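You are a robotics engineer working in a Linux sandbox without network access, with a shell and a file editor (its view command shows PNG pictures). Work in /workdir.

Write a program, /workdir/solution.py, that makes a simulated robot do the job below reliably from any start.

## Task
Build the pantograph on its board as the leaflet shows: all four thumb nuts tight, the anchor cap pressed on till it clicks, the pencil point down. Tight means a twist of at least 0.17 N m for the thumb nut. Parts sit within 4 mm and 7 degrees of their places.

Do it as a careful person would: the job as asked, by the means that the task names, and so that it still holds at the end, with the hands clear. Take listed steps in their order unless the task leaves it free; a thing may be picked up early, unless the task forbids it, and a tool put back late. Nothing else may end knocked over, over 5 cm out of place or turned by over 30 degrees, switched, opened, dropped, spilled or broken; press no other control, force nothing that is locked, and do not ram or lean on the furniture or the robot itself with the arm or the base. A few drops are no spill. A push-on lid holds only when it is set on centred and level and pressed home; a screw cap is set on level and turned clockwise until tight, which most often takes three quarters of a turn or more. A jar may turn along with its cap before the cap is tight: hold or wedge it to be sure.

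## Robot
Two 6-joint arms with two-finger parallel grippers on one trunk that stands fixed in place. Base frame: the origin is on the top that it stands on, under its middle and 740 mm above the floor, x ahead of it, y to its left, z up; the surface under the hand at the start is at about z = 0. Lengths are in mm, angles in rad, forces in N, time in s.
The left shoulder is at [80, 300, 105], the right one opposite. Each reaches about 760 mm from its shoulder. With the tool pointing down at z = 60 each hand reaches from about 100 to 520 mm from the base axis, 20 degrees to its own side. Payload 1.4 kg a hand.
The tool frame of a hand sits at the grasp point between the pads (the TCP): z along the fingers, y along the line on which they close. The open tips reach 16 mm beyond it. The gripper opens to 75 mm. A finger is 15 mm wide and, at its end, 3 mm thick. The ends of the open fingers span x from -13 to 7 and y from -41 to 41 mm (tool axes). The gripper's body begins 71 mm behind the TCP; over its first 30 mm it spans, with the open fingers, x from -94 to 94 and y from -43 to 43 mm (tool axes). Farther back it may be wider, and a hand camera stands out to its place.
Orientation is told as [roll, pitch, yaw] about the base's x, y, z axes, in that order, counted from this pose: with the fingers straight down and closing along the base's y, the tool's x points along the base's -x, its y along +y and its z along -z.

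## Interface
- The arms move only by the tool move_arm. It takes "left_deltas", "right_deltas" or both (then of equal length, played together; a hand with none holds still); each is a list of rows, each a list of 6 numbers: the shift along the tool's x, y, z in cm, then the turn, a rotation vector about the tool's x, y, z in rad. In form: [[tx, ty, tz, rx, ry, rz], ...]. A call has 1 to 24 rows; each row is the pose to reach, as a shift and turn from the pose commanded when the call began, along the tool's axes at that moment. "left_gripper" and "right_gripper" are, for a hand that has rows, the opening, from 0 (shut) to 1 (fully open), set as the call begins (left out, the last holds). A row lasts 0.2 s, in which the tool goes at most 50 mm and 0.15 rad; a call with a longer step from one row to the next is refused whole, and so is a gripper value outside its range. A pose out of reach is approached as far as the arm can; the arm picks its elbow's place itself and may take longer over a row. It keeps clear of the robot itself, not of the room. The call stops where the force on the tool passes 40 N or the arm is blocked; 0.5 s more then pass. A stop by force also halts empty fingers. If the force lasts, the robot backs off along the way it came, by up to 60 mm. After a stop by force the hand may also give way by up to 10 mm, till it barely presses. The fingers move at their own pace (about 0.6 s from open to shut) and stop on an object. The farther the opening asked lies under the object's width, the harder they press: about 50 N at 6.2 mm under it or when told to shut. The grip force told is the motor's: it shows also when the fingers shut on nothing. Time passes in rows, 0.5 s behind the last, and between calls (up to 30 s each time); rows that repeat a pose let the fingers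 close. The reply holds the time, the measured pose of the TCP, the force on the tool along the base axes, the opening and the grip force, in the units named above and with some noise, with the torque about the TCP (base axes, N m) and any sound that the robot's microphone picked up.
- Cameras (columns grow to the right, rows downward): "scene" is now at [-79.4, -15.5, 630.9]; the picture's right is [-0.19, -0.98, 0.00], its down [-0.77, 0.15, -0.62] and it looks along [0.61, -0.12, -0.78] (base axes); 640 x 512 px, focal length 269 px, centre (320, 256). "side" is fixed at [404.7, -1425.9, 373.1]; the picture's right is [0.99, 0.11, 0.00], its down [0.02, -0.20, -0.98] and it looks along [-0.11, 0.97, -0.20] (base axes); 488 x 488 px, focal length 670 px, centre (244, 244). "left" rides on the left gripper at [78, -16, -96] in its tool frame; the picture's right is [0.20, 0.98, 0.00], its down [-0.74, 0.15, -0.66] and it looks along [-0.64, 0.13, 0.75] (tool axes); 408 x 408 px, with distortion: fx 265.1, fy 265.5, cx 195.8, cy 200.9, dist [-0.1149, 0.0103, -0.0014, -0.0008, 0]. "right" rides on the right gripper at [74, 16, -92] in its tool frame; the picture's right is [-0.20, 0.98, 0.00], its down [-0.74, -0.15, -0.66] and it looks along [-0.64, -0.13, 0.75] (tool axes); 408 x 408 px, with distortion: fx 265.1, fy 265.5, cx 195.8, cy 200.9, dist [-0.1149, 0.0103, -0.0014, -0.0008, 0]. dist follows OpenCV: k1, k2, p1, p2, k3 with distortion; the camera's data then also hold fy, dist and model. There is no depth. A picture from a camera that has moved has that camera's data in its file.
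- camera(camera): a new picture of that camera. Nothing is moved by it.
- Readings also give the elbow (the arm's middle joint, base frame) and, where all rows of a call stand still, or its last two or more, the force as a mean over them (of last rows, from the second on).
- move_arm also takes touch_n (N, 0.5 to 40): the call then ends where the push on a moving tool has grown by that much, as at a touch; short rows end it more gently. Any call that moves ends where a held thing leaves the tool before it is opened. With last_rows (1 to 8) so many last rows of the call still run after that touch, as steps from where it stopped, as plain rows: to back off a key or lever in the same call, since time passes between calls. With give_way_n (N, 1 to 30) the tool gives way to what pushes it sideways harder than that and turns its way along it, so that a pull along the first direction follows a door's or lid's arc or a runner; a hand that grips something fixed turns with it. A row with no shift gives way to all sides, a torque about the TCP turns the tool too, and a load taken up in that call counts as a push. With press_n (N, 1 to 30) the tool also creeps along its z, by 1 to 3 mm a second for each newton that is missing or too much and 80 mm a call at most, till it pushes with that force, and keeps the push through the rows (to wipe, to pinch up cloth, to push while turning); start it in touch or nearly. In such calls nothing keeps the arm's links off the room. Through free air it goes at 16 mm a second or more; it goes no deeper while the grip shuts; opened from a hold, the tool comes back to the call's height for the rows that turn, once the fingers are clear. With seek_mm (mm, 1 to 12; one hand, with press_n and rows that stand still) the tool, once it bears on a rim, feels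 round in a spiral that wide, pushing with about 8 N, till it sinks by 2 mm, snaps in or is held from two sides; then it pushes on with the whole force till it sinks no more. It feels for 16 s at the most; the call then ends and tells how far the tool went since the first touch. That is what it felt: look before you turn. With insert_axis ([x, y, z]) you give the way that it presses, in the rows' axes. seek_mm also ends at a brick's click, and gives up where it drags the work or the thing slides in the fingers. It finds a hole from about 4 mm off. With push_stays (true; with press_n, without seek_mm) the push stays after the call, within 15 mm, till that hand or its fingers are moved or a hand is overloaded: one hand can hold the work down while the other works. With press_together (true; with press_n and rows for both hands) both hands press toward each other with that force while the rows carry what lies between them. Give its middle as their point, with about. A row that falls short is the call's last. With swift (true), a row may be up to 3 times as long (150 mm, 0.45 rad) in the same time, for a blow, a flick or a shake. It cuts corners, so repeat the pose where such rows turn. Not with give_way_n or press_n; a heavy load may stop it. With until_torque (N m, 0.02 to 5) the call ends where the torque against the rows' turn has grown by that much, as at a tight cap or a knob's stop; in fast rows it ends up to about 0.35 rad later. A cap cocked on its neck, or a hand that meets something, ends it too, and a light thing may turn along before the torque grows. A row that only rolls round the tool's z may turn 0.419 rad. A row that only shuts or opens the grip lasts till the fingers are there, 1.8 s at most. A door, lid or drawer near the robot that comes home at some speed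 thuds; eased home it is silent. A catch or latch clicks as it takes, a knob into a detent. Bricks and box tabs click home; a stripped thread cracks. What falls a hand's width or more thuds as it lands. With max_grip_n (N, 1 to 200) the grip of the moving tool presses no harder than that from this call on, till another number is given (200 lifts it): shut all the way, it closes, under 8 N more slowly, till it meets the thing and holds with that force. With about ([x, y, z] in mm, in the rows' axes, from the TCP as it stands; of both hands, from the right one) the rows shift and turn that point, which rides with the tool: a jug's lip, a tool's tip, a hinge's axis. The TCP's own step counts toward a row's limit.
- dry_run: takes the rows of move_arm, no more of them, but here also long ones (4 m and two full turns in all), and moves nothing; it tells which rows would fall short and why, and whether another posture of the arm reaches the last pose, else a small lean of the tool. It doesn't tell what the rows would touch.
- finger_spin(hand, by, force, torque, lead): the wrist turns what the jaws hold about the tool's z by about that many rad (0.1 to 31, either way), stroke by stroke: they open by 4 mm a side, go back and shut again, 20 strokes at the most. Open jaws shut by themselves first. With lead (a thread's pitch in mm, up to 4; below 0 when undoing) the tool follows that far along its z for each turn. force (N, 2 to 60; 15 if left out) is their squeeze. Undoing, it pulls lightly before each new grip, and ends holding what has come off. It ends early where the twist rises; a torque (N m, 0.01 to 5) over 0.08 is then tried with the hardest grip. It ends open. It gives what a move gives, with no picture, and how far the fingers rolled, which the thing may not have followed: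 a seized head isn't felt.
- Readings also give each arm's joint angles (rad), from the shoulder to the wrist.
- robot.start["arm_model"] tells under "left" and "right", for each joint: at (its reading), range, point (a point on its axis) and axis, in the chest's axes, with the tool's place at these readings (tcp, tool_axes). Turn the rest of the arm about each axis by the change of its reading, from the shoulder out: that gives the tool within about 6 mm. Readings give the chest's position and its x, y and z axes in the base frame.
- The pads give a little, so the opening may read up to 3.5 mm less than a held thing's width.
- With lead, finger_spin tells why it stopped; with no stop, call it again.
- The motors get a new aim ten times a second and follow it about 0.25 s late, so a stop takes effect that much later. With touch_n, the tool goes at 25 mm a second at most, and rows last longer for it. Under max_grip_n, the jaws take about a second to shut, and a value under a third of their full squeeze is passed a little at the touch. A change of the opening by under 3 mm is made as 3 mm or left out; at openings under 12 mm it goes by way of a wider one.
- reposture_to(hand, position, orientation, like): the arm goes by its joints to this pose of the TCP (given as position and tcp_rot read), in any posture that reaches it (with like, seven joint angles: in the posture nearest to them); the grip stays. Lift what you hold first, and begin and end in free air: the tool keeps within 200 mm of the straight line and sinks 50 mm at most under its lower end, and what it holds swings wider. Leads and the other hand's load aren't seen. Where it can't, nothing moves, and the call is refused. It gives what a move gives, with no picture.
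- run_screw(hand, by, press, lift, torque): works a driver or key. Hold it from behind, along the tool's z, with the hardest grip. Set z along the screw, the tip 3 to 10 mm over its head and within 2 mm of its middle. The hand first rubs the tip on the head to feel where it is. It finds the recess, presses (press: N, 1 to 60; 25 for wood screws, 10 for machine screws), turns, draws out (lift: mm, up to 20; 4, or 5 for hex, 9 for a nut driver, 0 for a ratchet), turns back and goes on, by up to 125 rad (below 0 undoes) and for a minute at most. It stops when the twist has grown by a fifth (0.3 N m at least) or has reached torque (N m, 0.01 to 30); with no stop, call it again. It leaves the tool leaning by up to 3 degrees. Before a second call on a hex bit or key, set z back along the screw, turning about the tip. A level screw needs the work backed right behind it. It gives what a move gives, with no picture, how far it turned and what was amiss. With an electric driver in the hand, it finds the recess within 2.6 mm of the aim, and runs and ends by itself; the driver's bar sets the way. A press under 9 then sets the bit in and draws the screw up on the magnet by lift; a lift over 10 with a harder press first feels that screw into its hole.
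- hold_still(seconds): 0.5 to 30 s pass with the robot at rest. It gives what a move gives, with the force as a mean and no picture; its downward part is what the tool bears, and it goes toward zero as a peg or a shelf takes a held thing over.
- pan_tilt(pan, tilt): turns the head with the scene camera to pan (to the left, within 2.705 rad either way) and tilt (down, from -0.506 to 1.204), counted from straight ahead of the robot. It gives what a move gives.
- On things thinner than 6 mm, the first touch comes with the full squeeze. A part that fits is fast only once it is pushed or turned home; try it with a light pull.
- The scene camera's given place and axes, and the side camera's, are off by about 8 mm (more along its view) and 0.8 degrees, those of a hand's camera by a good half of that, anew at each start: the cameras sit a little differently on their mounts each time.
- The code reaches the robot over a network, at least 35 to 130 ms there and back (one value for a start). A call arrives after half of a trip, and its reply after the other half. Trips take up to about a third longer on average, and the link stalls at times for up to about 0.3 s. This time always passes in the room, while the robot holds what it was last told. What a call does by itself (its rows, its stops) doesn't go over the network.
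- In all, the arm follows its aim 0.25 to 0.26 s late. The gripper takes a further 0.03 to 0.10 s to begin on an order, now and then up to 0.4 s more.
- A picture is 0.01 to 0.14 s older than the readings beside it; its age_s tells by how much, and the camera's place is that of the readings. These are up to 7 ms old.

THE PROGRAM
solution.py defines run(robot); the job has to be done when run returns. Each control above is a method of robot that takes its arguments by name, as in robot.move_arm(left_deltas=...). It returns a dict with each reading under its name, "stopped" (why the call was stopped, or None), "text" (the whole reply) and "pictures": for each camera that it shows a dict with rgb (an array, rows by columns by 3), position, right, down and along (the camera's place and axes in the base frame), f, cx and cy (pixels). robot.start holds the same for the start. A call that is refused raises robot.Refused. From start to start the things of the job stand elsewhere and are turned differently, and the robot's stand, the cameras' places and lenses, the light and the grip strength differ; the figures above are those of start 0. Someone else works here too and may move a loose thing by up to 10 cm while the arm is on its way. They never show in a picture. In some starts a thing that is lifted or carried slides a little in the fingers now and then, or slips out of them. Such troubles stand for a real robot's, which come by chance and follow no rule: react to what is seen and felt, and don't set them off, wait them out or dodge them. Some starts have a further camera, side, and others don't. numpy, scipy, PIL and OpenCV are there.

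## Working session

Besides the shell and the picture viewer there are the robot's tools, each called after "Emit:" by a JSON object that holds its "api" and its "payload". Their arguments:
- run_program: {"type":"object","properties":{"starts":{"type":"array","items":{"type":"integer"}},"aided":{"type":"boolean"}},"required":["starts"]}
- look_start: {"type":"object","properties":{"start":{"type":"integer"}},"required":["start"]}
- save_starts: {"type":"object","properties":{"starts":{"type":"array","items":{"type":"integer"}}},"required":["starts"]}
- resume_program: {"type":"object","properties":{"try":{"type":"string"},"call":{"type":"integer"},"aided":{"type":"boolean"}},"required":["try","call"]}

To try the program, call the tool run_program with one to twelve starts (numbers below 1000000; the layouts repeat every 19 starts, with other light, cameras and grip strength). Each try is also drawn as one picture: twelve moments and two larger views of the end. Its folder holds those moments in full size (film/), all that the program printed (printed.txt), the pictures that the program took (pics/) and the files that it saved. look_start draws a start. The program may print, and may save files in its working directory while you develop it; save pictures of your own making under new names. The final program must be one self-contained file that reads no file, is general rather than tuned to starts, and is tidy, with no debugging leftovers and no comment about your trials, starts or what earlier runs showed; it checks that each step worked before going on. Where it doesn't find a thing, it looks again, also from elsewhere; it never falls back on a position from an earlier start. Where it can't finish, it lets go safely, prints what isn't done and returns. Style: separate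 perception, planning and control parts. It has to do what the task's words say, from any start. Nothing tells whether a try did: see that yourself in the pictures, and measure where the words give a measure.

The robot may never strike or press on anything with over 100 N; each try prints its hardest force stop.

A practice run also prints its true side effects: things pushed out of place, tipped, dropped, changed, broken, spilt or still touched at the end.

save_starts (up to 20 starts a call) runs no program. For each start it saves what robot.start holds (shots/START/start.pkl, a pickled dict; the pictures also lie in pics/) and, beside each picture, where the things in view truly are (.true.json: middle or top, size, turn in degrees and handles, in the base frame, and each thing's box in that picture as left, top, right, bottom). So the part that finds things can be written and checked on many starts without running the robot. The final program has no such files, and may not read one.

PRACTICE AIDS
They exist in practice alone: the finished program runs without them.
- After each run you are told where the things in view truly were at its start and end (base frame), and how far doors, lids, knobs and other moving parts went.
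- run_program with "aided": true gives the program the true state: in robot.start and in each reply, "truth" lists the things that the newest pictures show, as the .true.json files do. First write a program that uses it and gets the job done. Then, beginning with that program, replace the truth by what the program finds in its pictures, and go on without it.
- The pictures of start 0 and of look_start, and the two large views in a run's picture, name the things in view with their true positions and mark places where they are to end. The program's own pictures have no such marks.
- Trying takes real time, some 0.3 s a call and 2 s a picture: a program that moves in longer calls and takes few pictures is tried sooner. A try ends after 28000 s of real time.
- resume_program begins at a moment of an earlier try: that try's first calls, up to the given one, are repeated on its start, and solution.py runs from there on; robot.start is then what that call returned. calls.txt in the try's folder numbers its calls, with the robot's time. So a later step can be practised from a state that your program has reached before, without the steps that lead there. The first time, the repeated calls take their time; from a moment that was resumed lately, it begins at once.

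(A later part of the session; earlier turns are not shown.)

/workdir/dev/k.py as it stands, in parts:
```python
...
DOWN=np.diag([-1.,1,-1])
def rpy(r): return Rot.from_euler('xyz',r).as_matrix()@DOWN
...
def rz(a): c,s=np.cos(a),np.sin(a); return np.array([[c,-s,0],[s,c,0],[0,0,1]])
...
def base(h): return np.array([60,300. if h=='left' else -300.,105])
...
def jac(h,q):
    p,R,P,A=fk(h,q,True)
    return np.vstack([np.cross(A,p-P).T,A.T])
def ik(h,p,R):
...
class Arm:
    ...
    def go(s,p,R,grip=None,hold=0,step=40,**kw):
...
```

View /workdir/tmp/s.png

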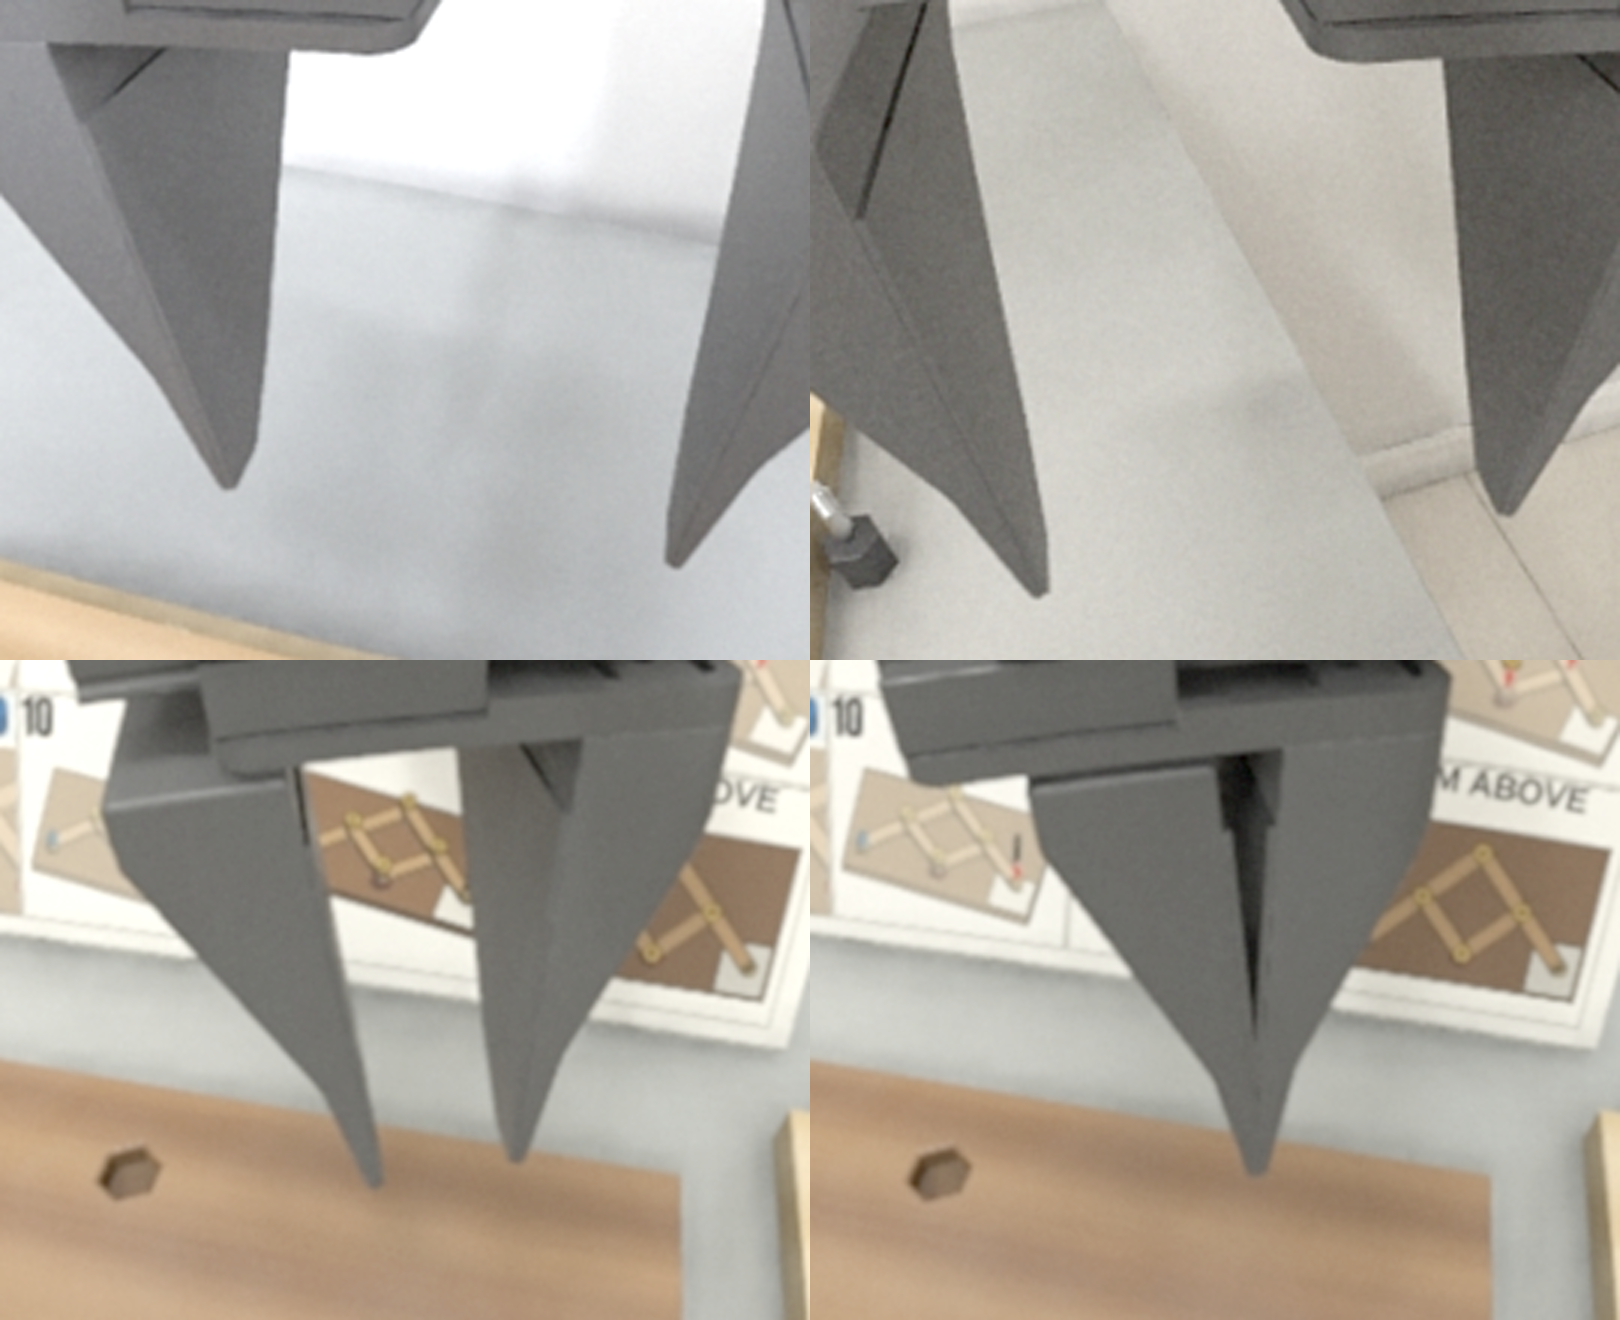

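```bash
cd /workdir; ls; ls dev tmp runs; cat dev/k.py; cat dev/v.py
```

```text
dev
pics
runs
shots
solution.py
start0
tmp
dev:
__pycache__
k.py
kin0.py
plot.py
t1.py
t2.py
t3.py
t4.py
t5.py
t6.py
t7.py
t8.py
t9.py
v.py

runs:
002_start3
003_start3
004_start3
005_start0
006_start0
007_start0
007_start6
008_start11
008_start13
008_start7
008_start8
009_start13
009_start7
009_start8

tmp:
V3.pkl
V3b.pkl
V3c.pkl
crop.py
m0.png
m1.png
m2.png
m3.png
mont.py
s.png
s2.png
sheet.py
import numpy as np, pickle, time
from scipy.spatial.transform import Rotation as Rot
DOWN=np.diag([-1.,1,-1])
def rpy(r): return Rot.from_euler('xyz',r).as_matrix()@DOWN
def rx(a): c,s=np.cos(a),np.sin(a); return np.array([[1,0,0],[0,c,-s],[0,s,c]])
def ry(a): c,s=np.cos(a),np.sin(a); return np.array([[c,0,s],[0,1,0],[-s,0,c]])
def rz(a): c,s=np.cos(a),np.sin(a); return np.array([[c,-s,0],[s,c,0],[0,0,1]])
# canonical joints: yaw, shoulder, elbow, wrist pitch, wrist side, roll (all zero: upper arm upright, tool down)
SIGN={'left':np.array([-1,1,1,1,1,1.]),'right':np.array([1,1,1,1,-1,-1.])}
ZERO=np.array([0,0,np.pi/2,np.pi/2,np.pi/2,0])
def canon(h,q): return SIGN[h]*(np.array(q)[[0,1,3,4,5,6]]-ZERO)
def base(h): return np.array([60,300. if h=='left' else -300.,105])
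LO=np.array([-2.5,-1.5,-1.536,-3.1,-1.53,-2.059]);HI=np.array([2.5,2.05,1.483,-0.035,1.53,2.059])
def fk(h,q,full=False):
    R1=rz(q[0]);p1=base(h)
    p2=p1+R1@[20,0,0];R2=R1@ry(q[1])
    p3=p2+R2@[0,0,264.05];R3=R2@ry(q[2])
    p4=p3+R3@[245,0,59.95];R4=R3@ry(q[3])
    p5=p4+R4@[0,0,-73.95];R5=R4@rx(q[4])
    R6=R5@rz(q[5]);p=p5+R6@[-44,0,-166.3]
    if full:
        return p,R6@DOWN,np.array([p1,p2,p3,p4,p5,p5]),np.array([[0,0,1],R1[:,1],R1[:,1],R1[:,1],R4[:,0],R5[:,2]])
    return p,R6@DOWN
def jac(h,q):
    p,R,P,A=fk(h,q,True)
    return np.vstack([np.cross(A,p-P).T,A.T])
def ik(h,p,R):
    R6=R@DOWN;w=np.array(p)-R6@[-44,0,-166.3]-base(h)
    q0=np.arctan2(w[1],w[0]);M=rz(-q0)@R6
    q4=-np.arcsin(np.clip(M[1,2],-1,1));pit=np.arctan2(M[0,2],M[2,2]);q5=np.arctan2(M[1,0],M[1,1])
    r=np.hypot(w[0],w[1])-20+73.95*np.sin(pit);z=w[2]+73.95*np.cos(pit)
    a,b=264.05,np.hypot(245,59.95);d=np.hypot(r,z)
    if d>a+b-1: return None
    q1=np.arctan2(r,z)-np.arccos((a*a+d*d-b*b)/(2*a*d))
    f=np.arctan2(r-a*np.sin(q1),z-a*np.cos(q1))-np.arctan2(245,59.95)
    return np.array([q0,q1,f-q1,pit-f,q4,q5])
def margin(q): return -1 if q is None else min((q-LO).min(),(HI-q).min())
LOG=[]
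class Arm:
    def __init__(s,robot,h):
        s.r=robot;s.h=h;s.last=robot.start
        s.p=np.array(robot.start[h+'_position'],float);s.R=rpy(robot.start[h+'_tcp_rot'])
    def go(s,p,R,grip=None,hold=0,step=40,**kw):
        p=np.array(p,float)
        q=ik(s.h,p,R)
        if margin(q)<0.005: print('unreachable',p,q); return None
        q0=ik(s.h,s.p,s.R)
        d=s.R.T@(p-s.p); w=Rot.from_matrix(s.R.T@R).as_rotvec()
        n=int(max(np.linalg.norm(d)/step,np.linalg.norm(w)/0.12,np.abs(q-q0).max()/0.12))+1
        if n+hold>24:
            s.go(*fk(s.h,(q+q0)/2),grip=grip,step=step)
            return s.go(p,R,grip,hold,step,**kw)
        rows=[]
        for k in range(1,n+1):
            pk,Rk=fk(s.h,q0+(q-q0)*k/n)
            rows.append(list(np.r_[s.R.T@(pk-s.p)/10,Rot.from_matrix(s.R.T@Rk).as_rotvec()]))
        rows+=[rows[-1]]*hold
        a={s.h+'_deltas':rows}
        if grip is not None:a[s.h+'_gripper']=grip
        o=s.r.move_arm(**a,**kw)
        s.p=p;s.R=R;s.last=o
        LOG.append(('move',s.h,p,R,{k:v for k,v in o.items() if k!='pictures'}))
        if o['stopped'] or 'out of reach' in o['text']: print(o['text'])
        return o
    def pic(s):
        o=s.r.camera(camera=s.h)
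        LOG.append(('pic',s.h,o['pictures'][s.h],{k:v for k,v in s.last.items() if k!='pictures'}))
        return o['pictures'][s.h]
def save(robot): pickle.dump((dict(robot.start),LOG),open('log.pkl','wb'))
def look_pose(h,target,dist,yaw,pitch,roll=0,off=(0,0,0)):
    R=rz(yaw)@ry(pitch)@rx(roll)@DOWN
    sy=-1 if h=='left' else 1
    cam=np.array([78,16*sy,-96.]); al=np.array([-0.42,-0.1*sy,0.9]); al/=np.linalg.norm(al)
    return np.array(target)-R@(cam+al*dist),R
import numpy as np, cv2
from k import *
def campose(c):
    R=np.array([c['right'],c['down'],c['along']],float).T
    u,_,vt=np.linalg.svd(R)
    return np.array(c['position'],float),u@vt
def project(c,pose,X):
    t,R=pose
    Y=(X-t)@R
    z=np.maximum(Y[...,2],1e-3)
    x=Y[...,0]/z;y=Y[...,1]/z
    if 'dist' in c:
        k1,k2,p1,p2,k3=c['dist'];r2=np.minimum(x*x+y*y,4);g=1+k1*r2+k2*r2*r2
        x,y=x*g+2*p1*x*y+p2*(r2+2*x*x),y*g+p1*(r2+2*y*y)+2*p2*x*y
    return np.stack([c['f']*x+c['cx'],c.get('fy',c['f'])*y+c['cy']],-1)
def ortho(c,pose,centre,yaw,half,res,img=None):
    u=np.arange(-half[0],half[0],res);v=np.arange(-half[1],half[1],res)
    U,V=np.meshgrid(u,-v)
    X=np.stack([U,V,0*U],-1)@rz(yaw).T+centre
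    px=project(c,pose,X).astype(np.float32)
    return cv2.remap(c['rgb'] if img is None else img,px[...,0],px[...,1],cv2.INTER_LINEAR)
```

```bash
cd /workdir; cat dev/t4.py; cat dev/t7.py; cat solution.py; cat tmp/sheet.py tmp/crop.py dev/plot.py
```

```text
import sys; sys.path.insert(0,'dev')
from v import *
from scipy.optimize import least_squares
np.set_printoptions(precision=3,suppress=True,linewidth=200)
D=95/np.sqrt(2)
G0=np.array([0,5,9.55,13.41,17.03,127.25,-64.15,33.45,35.35,0.])
def poly(V,step):
    P=[];N=[]
    for a,b in zip(V,np.roll(V,-1,0)):
        n=step if isinstance(step,int) else 1
        t=(np.arange(n)+.5)/n*.8+.1
        P.append(a+np.outer(t,b-a));d=(b-a)/np.linalg.norm(b-a);N.append(np.tile([d[1],-d[0],0],(n,1)))
    return np.vstack(P),np.vstack(N)
def model(G,cam):
    out=[]
    P,N=poly(np.array([[-165,-105,0],[165,-105,0],[165,105,0],[-165,105,0.]]),30)
    facing=((cam-P)*N).sum(1)>0; P[facing,2]=-G[9]
    out.append((P,N,0))
    a=np.radians(30+60*np.arange(6))
    for c in [(-D,0),(0,D),(D,0),(0,-D)]:
        P,N=poly(np.c_[G[2]*np.cos(a)+c[0]+G[0],G[2]*np.sin(a)+c[1]+G[1],0*a],3);out.append((P,N,1))
    a=np.arange(24)*np.pi/12;N=np.c_[np.cos(a),np.sin(a),0*a];c=np.array([G[0],G[1]-D,0])
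    out.append((c+N*G[3],-N,2));out.append((c+N*G[4],N,2))
    P,N=poly(np.array([[-1,-1,0],[1,-1,0],[1,1,0],[-1,1,0.]])*[G[7],G[8],0]+[G[5],G[6],0],10);out.append((P,N,3))
    return np.vstack([o[0] for o in out]),np.vstack([o[1] for o in out]),np.concatenate([[o[2]]*len(o[0]) for o in out])
def fingers(c,h):
    g=cv2.GaussianBlur(c['rgb'].astype(np.float32),(0,0),1)
    m=np.zeros(g.shape[:2],np.uint8)
    pl=np.array([[0,0],[408,0],[408,160],[300,262],[278,270],[283,215],[310,85],[160,85],[143,228],[128,240],[15,75]])
    if h=='right': pl=np.array([[0,0],[408,0],[395,70],[295,222],[280,228],[262,80],[105,80],[142,250],[128,254],[0,140]])
    cv2.fillPoly(m,[407-pl],1)
    return cv2.dilate(m,np.ones((13,13)))
def chans(rgb):
    f=rgb.astype(np.float32)+8;l=np.log(f)
    return [ (l[...,0]-l[...,2]), -np.log(f.sum(2)), (l[...,0]-l[...,1])*1.5, l[...,2]*.6]
def measure(c,ch,mask,pose,G,reach):
    P,N,K=model(G,pose[0]);px=project(c,pose,P);T=np.cross([0,0,1],N)
    t=project(c,pose,P+T*.1)-px;t/=np.linalg.norm(t,axis=1,keepdims=True)+1e-9;n=np.c_[t[:,1],-t[:,0]]
    n*=np.sign(((project(c,pose,P+N*.1)-px)*n).sum(1))[:,None]
    s=np.arange(-reach-1,reach+1.01,.5)
    S=(px[:,None]+s[None,:,None]*n[:,None]).astype(np.float32)
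    prof=np.zeros(S.shape[:2],np.float32)
    for k in range(4):
        m=K==k
        for dt in(-1,0,1):
            Q=S[m]+(t[m]*dt)[:,None].astype(np.float32)
            prof[m]+=cv2.remap(ch[k],Q[...,0],Q[...,1],cv2.INTER_LINEAR)/3
    bad=cv2.remap(mask,S[...,0],S[...,1],cv2.INTER_NEAREST,borderValue=1).max(1)>0
    d=prof[:,:-4]-prof[:,4:];k=np.clip(d.argmax(1),1,d.shape[1]-2);i=np.arange(len(k))
    a,b,cc=d[i,k-1],d[i,k],d[i,k+1];off=s[2:-2][k]+.25*np.clip((a-cc)/(a-2*b+cc-1e-9),-2,2)
    ok=~bad&(b>.08)&(((P-pose[0])@pose[1][:,2])>40)&(np.linalg.norm(P-pose[0],axis=1)<330)
    # pockets: only the far walls give a clean edge
    ok&=(K!=1)|(((pose[0]-P)*N).sum(1)<0.1*pose[0][2])
    ok&=(K!=0)|(((pose[0]-P)*N).sum(1)<-2)
    return ok,px+off[:,None]*n,n
def upd(pose,x): return pose[0]+x[:3],Rot.from_rotvec(x[3:]/200).as_matrix()@pose[1]
def fit(c,h,pose,G):
    ch=chans(c['rgb']);mask=fingers(c,h);p0=pose
    for reach in(16,10,6,4,3,2):
        ok,m,n=measure(c,ch,mask,pose,G,reach);P=model(G,pose[0])[0]
        wt=np.where(model(G,pose[0])[2]==1,.4,1)
        f=lambda x:np.r_[((project(c,upd(pose,x),P[ok])-m[ok])*n[ok]).sum(1)*wt[ok],x*.02*reach/4]
        r=least_squares(f,np.zeros(6),loss='cauchy',f_scale=reach/5);pose=upd(pose,r.x)
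    return pose,ok,m,n,r
def run(run,h,bc,yaw,G=G0):
    st,L=pickle.load(open(f'runs/{run}/log.pkl','rb'))
    B=rz(np.radians(yaw));out=[];prev=None
    for e in L:
        if e[1]!=h: continue
        if e[0]=='move': prev,cur=(cur if prev is not None else ik(h,e[2],e[3])),ik(h,e[2],e[3]);continue
        c=e[2];t,R=campose(c);pose=(B.T@(t-bc),B.T@R)
        pose,ok,m,n,r=fit(c,h,pose,G)
        out.append(dict(c=c,o=e[3],pose=pose,ok=ok,m=m,n=n,J=r.jac,dq=cur-prev,qc=cur,res=np.median(np.abs(r.fun[:-6]))))
    return out
if __name__=='__main__':
    G=G0.copy()
    for it in range(2):
        V=run('004_start3','left',np.array([280,183,18.]),-88,G)
        print([(v['ok'].sum(),round(v['res'],2)) for v in V] if it else '')
        W=[v for v in V if v['res']<.45 and v['ok'].sum()>40]
        def f(x):
            r=[]
            for i,v in enumerate(W):
                P=model(x[:10],v['pose'][0])[0];ok=v['ok']
                r.append(((project(v['c'],upd(v['pose'],x[10+6*i:16+6*i]),P[ok])-v['m'][ok])*v['n'][ok]).sum(1))
            return np.concatenate(r)
        S=np.zeros((sum(v['ok'].sum() for v in W),10+6*len(W)));S[:,:10]=1;k=0
        for i,v in enumerate(W): S[k:k+v['ok'].sum(),10+6*i:16+6*i]=1;k+=v['ok'].sum()
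        r=least_squares(f,np.r_[G,np.zeros(6*len(W))],loss='cauchy',f_scale=.4,jac_sparsity=S,max_nfev=25)
        G=r.x[:10];print(len(W),G,np.median(np.abs(r.fun)))
    pickle.dump((G,V),open('tmp/V3.pkl','wb'))
import sys; sys.path.insert(0,'dev')
from t4 import *
import os
if not os.path.exists('tmp/V3c.pkl'):
    pickle.dump(run('004_start3','left',np.array([280,183,18.]),-88),open('tmp/V3c.pkl','wb'))
V=pickle.load(open('tmp/V3c.pkl','rb'));h='left'
V=[v for v in V if v['res']<.25 and v['ok'].sum()>60]
print(len(V))
for v in V:
    t,R=campose(v['c']);o=v['o']
    v['Rt']=rpy(o[h+'_tcp_rot']);v['m']=v['Rt'].T@(t-o[h+'_position']),v['Rt'].T@R
mt=np.mean([v['m'][0] for v in V],0);mR=Rot.from_matrix([v['m'][1] for v in V]).mean().as_matrix()
print(mt,np.std([v['m'][0] for v in V],0),np.std([Rot.from_matrix(mR.T@v['m'][1]).as_rotvec() for v in V],0))
for v in V:
    t,R=campose(v['c']);Rt=R@mR.T;v['q']=ik(h,t-Rt@mt,Rt);v['q2']=canon(h,v['o'][h+'_joint angles'])
    p,R,P,A=fk(h,v['q'],True)
    com=[(P[1]+P[2])/2,(P[2]+P[3])/2,P[3]*.3+P[4]*.7,P[4]+(R@[10,0,70])];ms=[1.2,1.0,.45,.8]
    g=np.zeros(6)
    for j in range(6):
        for c,m,first in zip(com,ms,[1,2,3,5]):
            if j<=first: g[j]+=np.cross((c-P[j])/1000,[0,0,-9.81*m])@A[j]
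    v['g']=g
    H=v['J'].T@v['J']/.15**2;C=np.linalg.inv(H)+np.eye(6)*.15**2
    v['W']=np.linalg.cholesky(np.linalg.inv(C)).T;v['sd']=np.sqrt(np.diag(C))
print(np.std([v['q']-v['q2'] for v in V],0)*1000,np.median([v['sd'] for v in V],0))
def res(x,use,raw=False):
    out=[]
    B=rz(np.radians(-87)+x[2]/200);bc=np.array([280+x[0],183+x[1],18+x[3]*use[0]])
    B=Rot.from_rotvec(np.r_[x[34:36]*use[4]/200,0]).as_matrix()@B
    for v in V:
        q=v['q']+(x[4:10]+use[1]*x[16:22]*v['g']+use[2]*x[22:28]*np.sign(v['dq'])+use[3]*x[28:34]*v['q'])/1000
        p,R=fk(h,q);t=p+R@(mt+x[10:13]);Rc=R@Rot.from_rotvec(x[13:16]/200).as_matrix()@mR
        e=np.r_[B.T@(t-bc)-v['pose'][0],Rot.from_matrix(B.T@Rc@v['pose'][1].T).as_rotvec()*200]
        out.append(e if raw else v['W']@e)
    return np.array(out) if raw else np.r_[np.concatenate(out),x*.02,x[:3]]
if __name__=='__main__':
  for use in [(0,0,0,0,0),(0,1,0,0,0),(0,0,1,0,0),(0,1,1,0,0),(0,1,1,1,0),(1,1,1,1,1)]:
    r=least_squares(res,np.zeros(36),args=(use,),loss='soft_l1',f_scale=2)
    x=r.x;print(use,'rms',np.sqrt(np.mean(r.fun**2)),np.median(np.abs(res(x,use,True)),0)*1.48)
    print('  board',x[:4],x[34:],'off',x[4:10],'cam',x[10:16],'\n  sag',x[16:22],'back',x[22:28],'scale',x[28:34])
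import sys,os
sys.path.insert(0,'/workdir/dev')
from k import *
np.set_printoptions(precision=1,suppress=True,linewidth=200)
def rd(o,h): return ik(h,o[h+'_position'],rpy(o[h+'_tcp_rot']))
def play(As,qs):
    a={}
    for A,q in zip(As,qs):
        rows=[]
        for qq in q:
            pk,Rk=fk(A.h,qq);rows.append(list(np.r_[A.R.T@(pk-A.p)/10,Rot.from_matrix(A.R.T@Rk).as_rotvec()]))
        a[A.h+'_deltas']=rows;A.p,A.R=pk,Rk
    o=As[0].r.move_arm(**a,swift=bool(max(np.linalg.norm(np.diff(np.vstack([np.zeros(6),r]),axis=0)[:,3:],axis=1).max() for r in a.values())>.145 or max(np.linalg.norm(np.diff(np.vstack([np.zeros(6),r]),axis=0)[:,:3],axis=1).max() for r in a.values())>4.9))
    if 'out of reach' in o['text']: print(o['text'])
    return np.array([rd(o,A.h) for A in As])
def run(robot):
    rng=np.random.default_rng(int(robot.start['left_position'][0]*10));out=[]
    As=[Arm(robot,'left'),Arm(robot,'right')]
    for r,pit in [(170,0.),(240,-.1),(310,-.1),(370,-.25),(420,-.3),(470,-.45)]:
        q0=[]
        for A,sg in zip(As,(1,-1)):
            a=sg*.5;R=rz(a)@ry(pit)@rz(sg*.3)@DOWN;p=base(A.h)+[r*np.cos(a),r*np.sin(a),35]
            A.go(p,R);q0.append(ik(A.h,p,R))
        q0=np.array(q0)
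        def P(seq): return play(As,np.array(seq).transpose(1,0,2))
        tr={1:[],-1:[]};S=np.array([1,1,-1,1,1,1])
        for k in range(6):
            s=(-1)**k;n=2 if k<3 else 4
            c=q0+s*S*.055;q=P([q0-s*S*.055+s*S*.11*(i+1)/n for i in range(n)]+[c]*(k%2))
            if k: tr[s].append(c-q);out.append(('ramp',r,q,s*S,c-q,n))
        mid=(np.mean(tr[1],0)+np.mean(tr[-1],0))/2;hw=np.abs(np.mean(tr[1],0)-np.mean(tr[-1],0))/2
        q=P([q0+mid]*2)
        for k in range(24):
            s=np.where(np.abs(q-q0)>.03,np.sign(q0-q),rng.choice([-1,1],(2,6)));w=1+k%2
            a=(rng.uniform(1.5,3.5,(2,6)) if w==1 else rng.uniform(1.0,2.2,(2,6)))*hw*s
            n=q+mid;q2=P([n]+[n+a]*w+[n]);out.append(('pulse',r,q,a,q2-q,w,hw));q=q2
        pickle.dump(out,open('pulse.pkl','wb'))
import sys, cv2, numpy as np, os
# usage: sheet.py out cols scale rot files...
out,cols,scale,rot=sys.argv[1],int(sys.argv[2]),float(sys.argv[3]),int(sys.argv[4])
ims=[]
for f in sys.argv[5:]:
    im=cv2.imread(f)
    if rot and im.shape[0]==408: im=im[::-1,::-1].copy()
    im=cv2.resize(im,None,fx=scale,fy=scale,interpolation=cv2.INTER_CUBIC if scale>1 else cv2.INTER_AREA)
    cv2.putText(im,os.path.basename(f)[:-4],(4,14),0,0.45,(0,0,255),1)
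    ims.append(im)
H=max(i.shape[0] for i in ims);W=max(i.shape[1] for i in ims)
rows=(len(ims)+cols-1)//cols
S=np.zeros((rows*H,cols*W,3),np.uint8)
for k,i in enumerate(ims): S[k//cols*H:k//cols*H+i.shape[0],k%cols*W:k%cols*W+i.shape[1]]=i
cv2.imwrite(out,S)
import sys, cv2, numpy as np
# crop.py out scale  file:x:y:w:h ...   (coordinates in the 180-degree turned picture for hand cameras)
out,scale=sys.argv[1],float(sys.argv[2]);ims=[]
for a in sys.argv[3:]:
    f,x,y,w,h=a.split(':');x,y,w,h=map(int,(x,y,w,h))
    im=cv2.imread(f)
    if im.shape[0]==408: im=im[::-1,::-1]
    ims.append(cv2.resize(im[y:y+h,x:x+w],None,fx=scale,fy=scale,interpolation=cv2.INTER_NEAREST if scale>5 else cv2.INTER_CUBIC))
H=max(i.shape[0] for i in ims)
cv2.imwrite(out,np.hstack([np.pad(i,((0,H-i.shape[0]),(0,4),(0,0))) for i in ims]))
import numpy as np, cv2
def panel(series,w=300,h=220,title='',line=False):
    im=np.full((h,w,3),255,np.uint8)
    X=np.concatenate([s[0] for s in series]);Y=np.concatenate([s[1] for s in series])
    x0,x1,y0,y1=X.min(),X.max()+1e-9,Y.min(),Y.max()+1e-9
    f=lambda x,y:(int(8+(x-x0)/(x1-x0)*(w-16)),int(h-8-(y-y0)/(y1-y0)*(h-28)))
    cv2.line(im,f(x0,0),f(x1,0),(200,200,200));cv2.line(im,f(0,y0),f(0,y1),(200,200,200))
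    for k,(x,y) in enumerate(series):
        c=[(200,0,0),(0,0,220),(0,150,0),(0,150,200),(150,0,150),(0,0,0)][k%6]
        for i,(a,b) in enumerate(zip(x,y)):
            cv2.circle(im,f(a,b),1 if line else 2,c,-1)
            if line and i: cv2.line(im,f(x[i-1],y[i-1]),f(a,b),c)
    cv2.putText(im,f'{title} x {x0:.3g}..{x1:.3g} y {y0:.3g}..{y1:.3g}',(2,12),0,.4,(0,0,0))
    cv2.rectangle(im,(0,0),(w-1,h-1),(0,0,0));return im
def grid(ims,cols,out):
    H=max(i.shape[0] for i in ims);W=max(i.shape[1] for i in ims);rows=(len(ims)+cols-1)//cols
    S=np.zeros((rows*H,cols*W,3),np.uint8)
    for k,i in enumerate(ims): S[k//cols*H:k//cols*H+i.shape[0],k%cols*W:k%cols*W+i.shape[1]]=i
    cv2.imwrite(out,S)
```

View /workdir/start0/pics/000_scene.png

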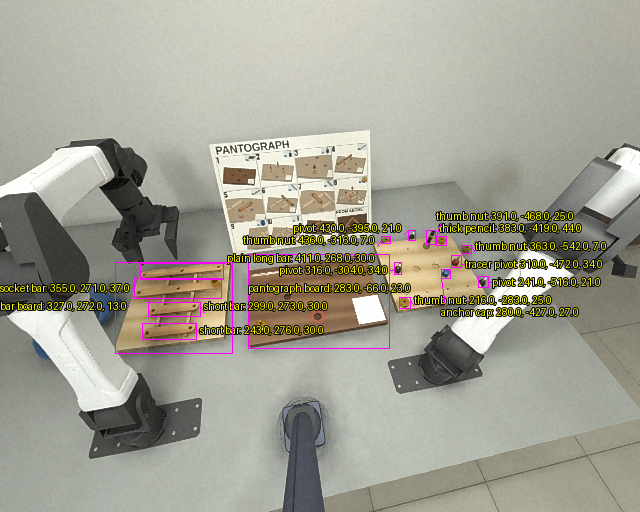

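```bash
cd /workdir; ls shots/0 shots/0/pics; cat shots/0/pics/000_scene.true.json | head -c 5000; echo; python tmp/sheet.py tmp/s.png 4 1 1 shots/0/pics/000_left.png shots/0/pics/000_right.png shots/1/pics/000_left.png shots/1/pics/000_right.png shots/2/pics/000_left.png shots/2/pics/000_right.png shots/3/pics/000_left.png shots/3/pics/000_right.png
```

```text
shots/0:
pics
start.pkl

shots/0/pics:
000_left.json
000_left.png
000_left.true.json
000_right.json
000_right.png
000_right.true.json
000_scene.json
000_scene.png
000_scene.true.json
000_side.json
000_side.png
000_side.true.json
{"time_s": 0.0, "things": [{"name": "pantograph board", "centre": [283.0, -66.0, 23.0], "size": [330.0, 210.0, 46.0], "yaw": -91.0, "tilt": 0, "foot_top_z": [0.0, 46.0], "box": [248, 254, 389, 348]}, {"name": "pivot", "centre": [316.0, -304.0, 34.0], "size": [16.0, 18.0, 42.0], "yaw": -92.0, "tilt": 0, "foot_top_z": [13.0, 55.0], "box": [394, 262, 401, 274]}, {"name": "pivot", "centre": [241.0, -516.0, 21.0], "size": [16.0, 18.0, 42.0], "yaw": 125.0, "tilt": 0, "foot_top_z": [0.0, 42.0], "box": [478, 276, 488, 287]}, {"name": "pivot", "centre": [430.0, -395.0, 21.0], "size": [16.0, 18.0, 42.0], "yaw": 118.0, "tilt": 0, "foot_top_z": [0.0, 42.0], "box": [408, 230, 415, 240]}, {"name": "tracer pivot", "centre": [310.0, -472.0, 34.0], "size": [16.0, 18.0, 42.0], "yaw": -92.0, "tilt": 0, "foot_top_z": [13.0, 55.0], "box": [451, 255, 461, 267]}, {"name": "plain long bar", "centre": [411.0, 268.0, 30.0], "size": [212.0, 22.0, 8.0], "yaw": -93.0, "tilt": 0, "foot_top_z": [26.0, 34.0], "box": [140, 263, 223, 279]}, {"name": "socket bar", "centre": [355.0, 271.0, 37.0], "size": [212.0, 22.0, 22.0], "yaw": -93.0, "tilt": 0, "foot_top_z": [26.0, 48.0], "box": [134, 278, 221, 298]}, {"name": "short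 bar", "centre": [299.0, 273.0, 30.0], "size": [117.0, 22.0, 8.0], "yaw": -93.0, "tilt": 0, "foot_top_z": [26.0, 34.0], "box": [148, 302, 200, 316]}, {"name": "short bar", "centre": [243.0, 276.0, 30.0], "size": [117.0, 22.0, 8.0], "yaw": -93.0, "tilt": 0, "foot_top_z": [26.0, 34.0], "box": [142, 323, 196, 339]}, {"name": "thick pencil", "centre": [383.0, -419.0, 44.0], "size": [11.0, 11.0, 80.0], "yaw": -92.0, "tilt": 1, "foot_top_z": [4.0, 84.0], "box": [426, 230, 435, 244]}, {"name": "thumb nut", "centre": [216.0, -283.0, 25.0], "size": [25.0, 25.0, 14.0], "yaw": -111.0, "tilt": 0, "foot_top_z": [18.0, 32.0], "box": [399, 297, 410, 308]}, {"name": "thumb nut", "centre": [436.0, -316.0, 7.0], "size": [25.0, 25.0, 14.0], "yaw": 166.0, "tilt": 0, "foot_top_z": [0.0, 14.0], "box": [381, 236, 390, 243]}, {"name": "thumb nut", "centre": [363.0, -542.0, 7.0], "size": [25.0, 25.0, 14.0], "yaw": 155.0, "tilt": 180, "foot_top_z": [0.0, 14.0], "box": [461, 245, 471, 253]}, {"name": "thumb nut", "centre": [391.0, -468.0, 25.0], "size": [25.0, 25.0, 14.0], "yaw": -6.0, "tilt": 0, "foot_top_z": [18.0, 32.0], "box": [436, 236, 446, 245]}, {"name": "anchor cap", "centre": [280.0, -427.0, 27.0], "size": [18.0, 18.0, 18.0], "yaw": -166.0, "tilt": 0, "foot_top_z": [18.0, 36.0], "box": [441, 269, 450, 278]}, {"name": "bar board", "centre": [327.0, 272.0, 13.0], "size": [240.0, 220.0, 26.0], "yaw": -93.0, "tilt": 0, "foot_top_z": [0.0, 26.0], "box": [115, 262, 232, 353]}]}
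```

View /workdir/tmp/s.png

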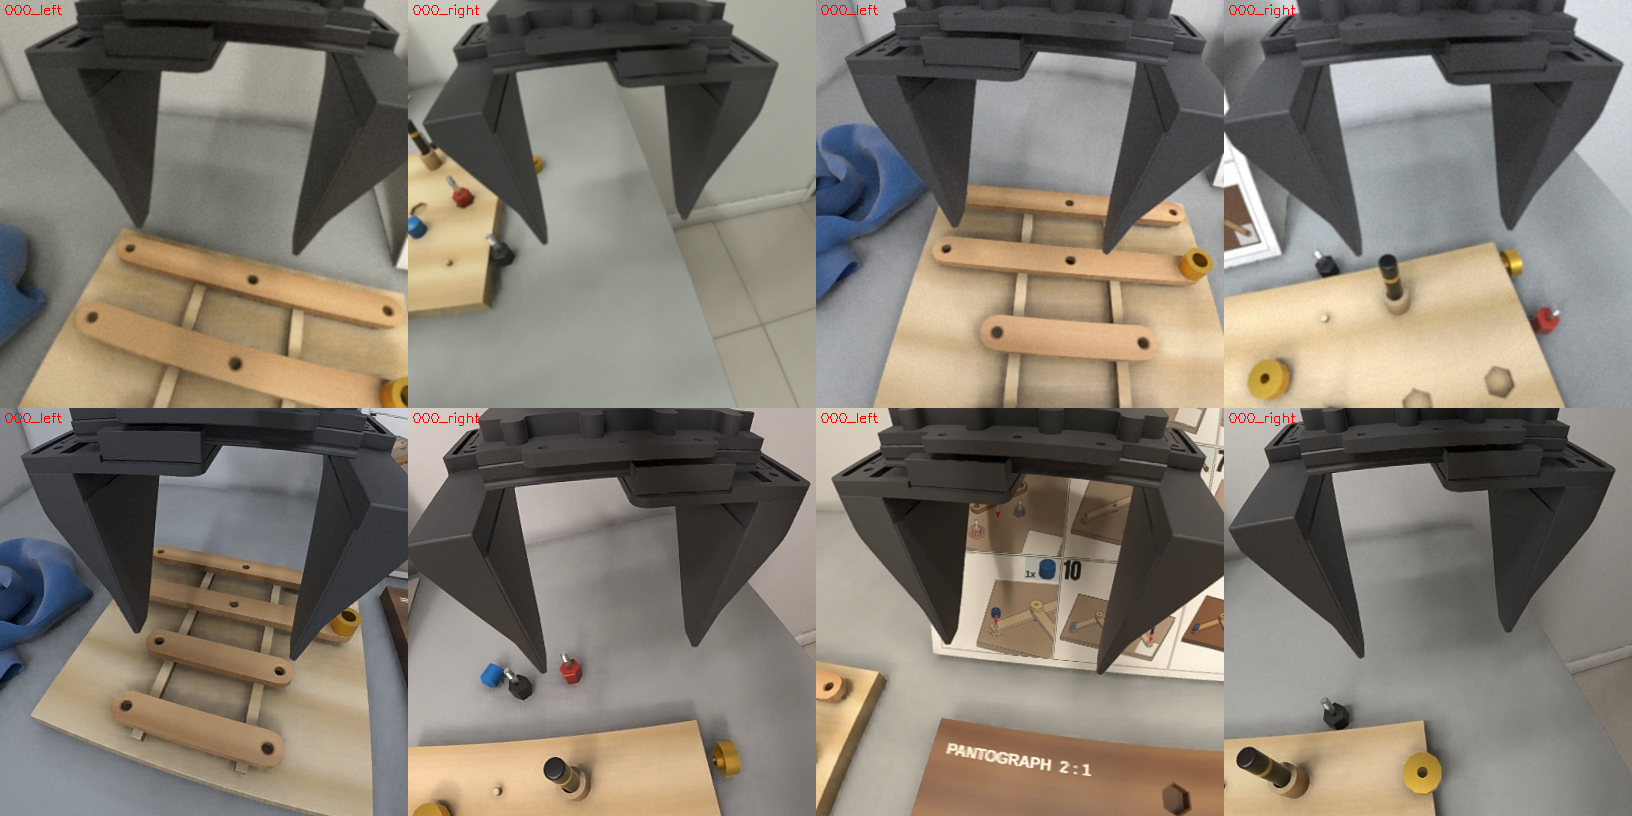

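```bash
cd /workdir; cat > solution.py <<'EOF'
import sys,os
sys.path.insert(0,'/workdir/dev')
from k import *
np.set_printoptions(precision=1,suppress=True,linewidth=200)
def rd(o,h): return ik(h,o[h+'_position'],rpy(o[h+'_tcp_rot']))
def run(robot):
    h='right';A=Arm(robot,h)
    o=robot.dry_run(right_deltas=[[0,0,0,0,0,0],[0,0,1,0,0,0],[-60,0,0,0,0,0]]);print({k:v for k,v in o.items()})
    a=-1.2;R=rz(a)@DOWN;p=base(h)+[300*np.cos(a),300*np.sin(a),-105+50]
    o=robot.reposture_to(hand=h,position=list(p),orientation=[0,0,a]);print(o['text'])
    A.p=p;A.R=R;qc=ik(h,p,R)
    print('after repost',(qc-rd(o,h))*1000,o['t'])
    o=A.go(p,R,grip=0,hold=5);print((qc-rd(o,h))*1000)
    for z in [30,20,15,10,5,0,-5,-10,-15,-20,-25,-30,-20,-10,0,10,20,30,40]:
        p[2]=z;o=A.go(p,R,hold=2);qc=ik(h,p,R);q=rd(o,h);F=np.r_[o[h+'_contact_force'],np.array(o[h+'_torque'])*1000]
        print(z,np.array(o[h+'_position'])-[p[0],p[1],0],'dq',(qc-q)*1000,'F',F[:3],'tau',(jac(h,q).T@F/1000).round(2).tolist())
        if o['stopped']: break
    o=robot.move_arm(right_deltas=[[0,0,k*.5,0,0,0] for k in range(1,12)],touch_n=5);print(o['text'])
    o=robot.dry_run(right_deltas=[[0,0,0,0,0,0],[0,0,1,0,0,0],[-60,0,0,0,0,0]]);print(o['text'])
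    o=robot.move_arm(right_deltas=[[0,0,-k,0,0,0] for k in (1,2,3,3,3)]);print(o[h+'_position'],o[h+'_tcp_rot'],p)
    o=robot.reposture_to(hand=h,position=list(p),orientation=[0,0,a]);print(o['t'],(qc-rd(o,h))*1000)
    o=robot.reposture_to(hand=h,position=list(p),orientation=[0,0,a]);print(o['t'],(qc-rd(o,h))*1000)
    p[2]=70
    o=robot.reposture_to(hand=h,position=list(p),orientation=[0,0,a]);print(o['t'],(ik(h,p,R)-rd(o,h))*1000)
    o=robot.finger_spin(hand=h,by=6.0,force=10,lead=1.0);print(o['text'])
    o=robot.dry_run(right_deltas=[[0,0,0,0,0,0],[0,0,1,0,0,0],[-60,0,0,0,0,0]]);print(o['text'])
EOF
```

```text
(no output)
```

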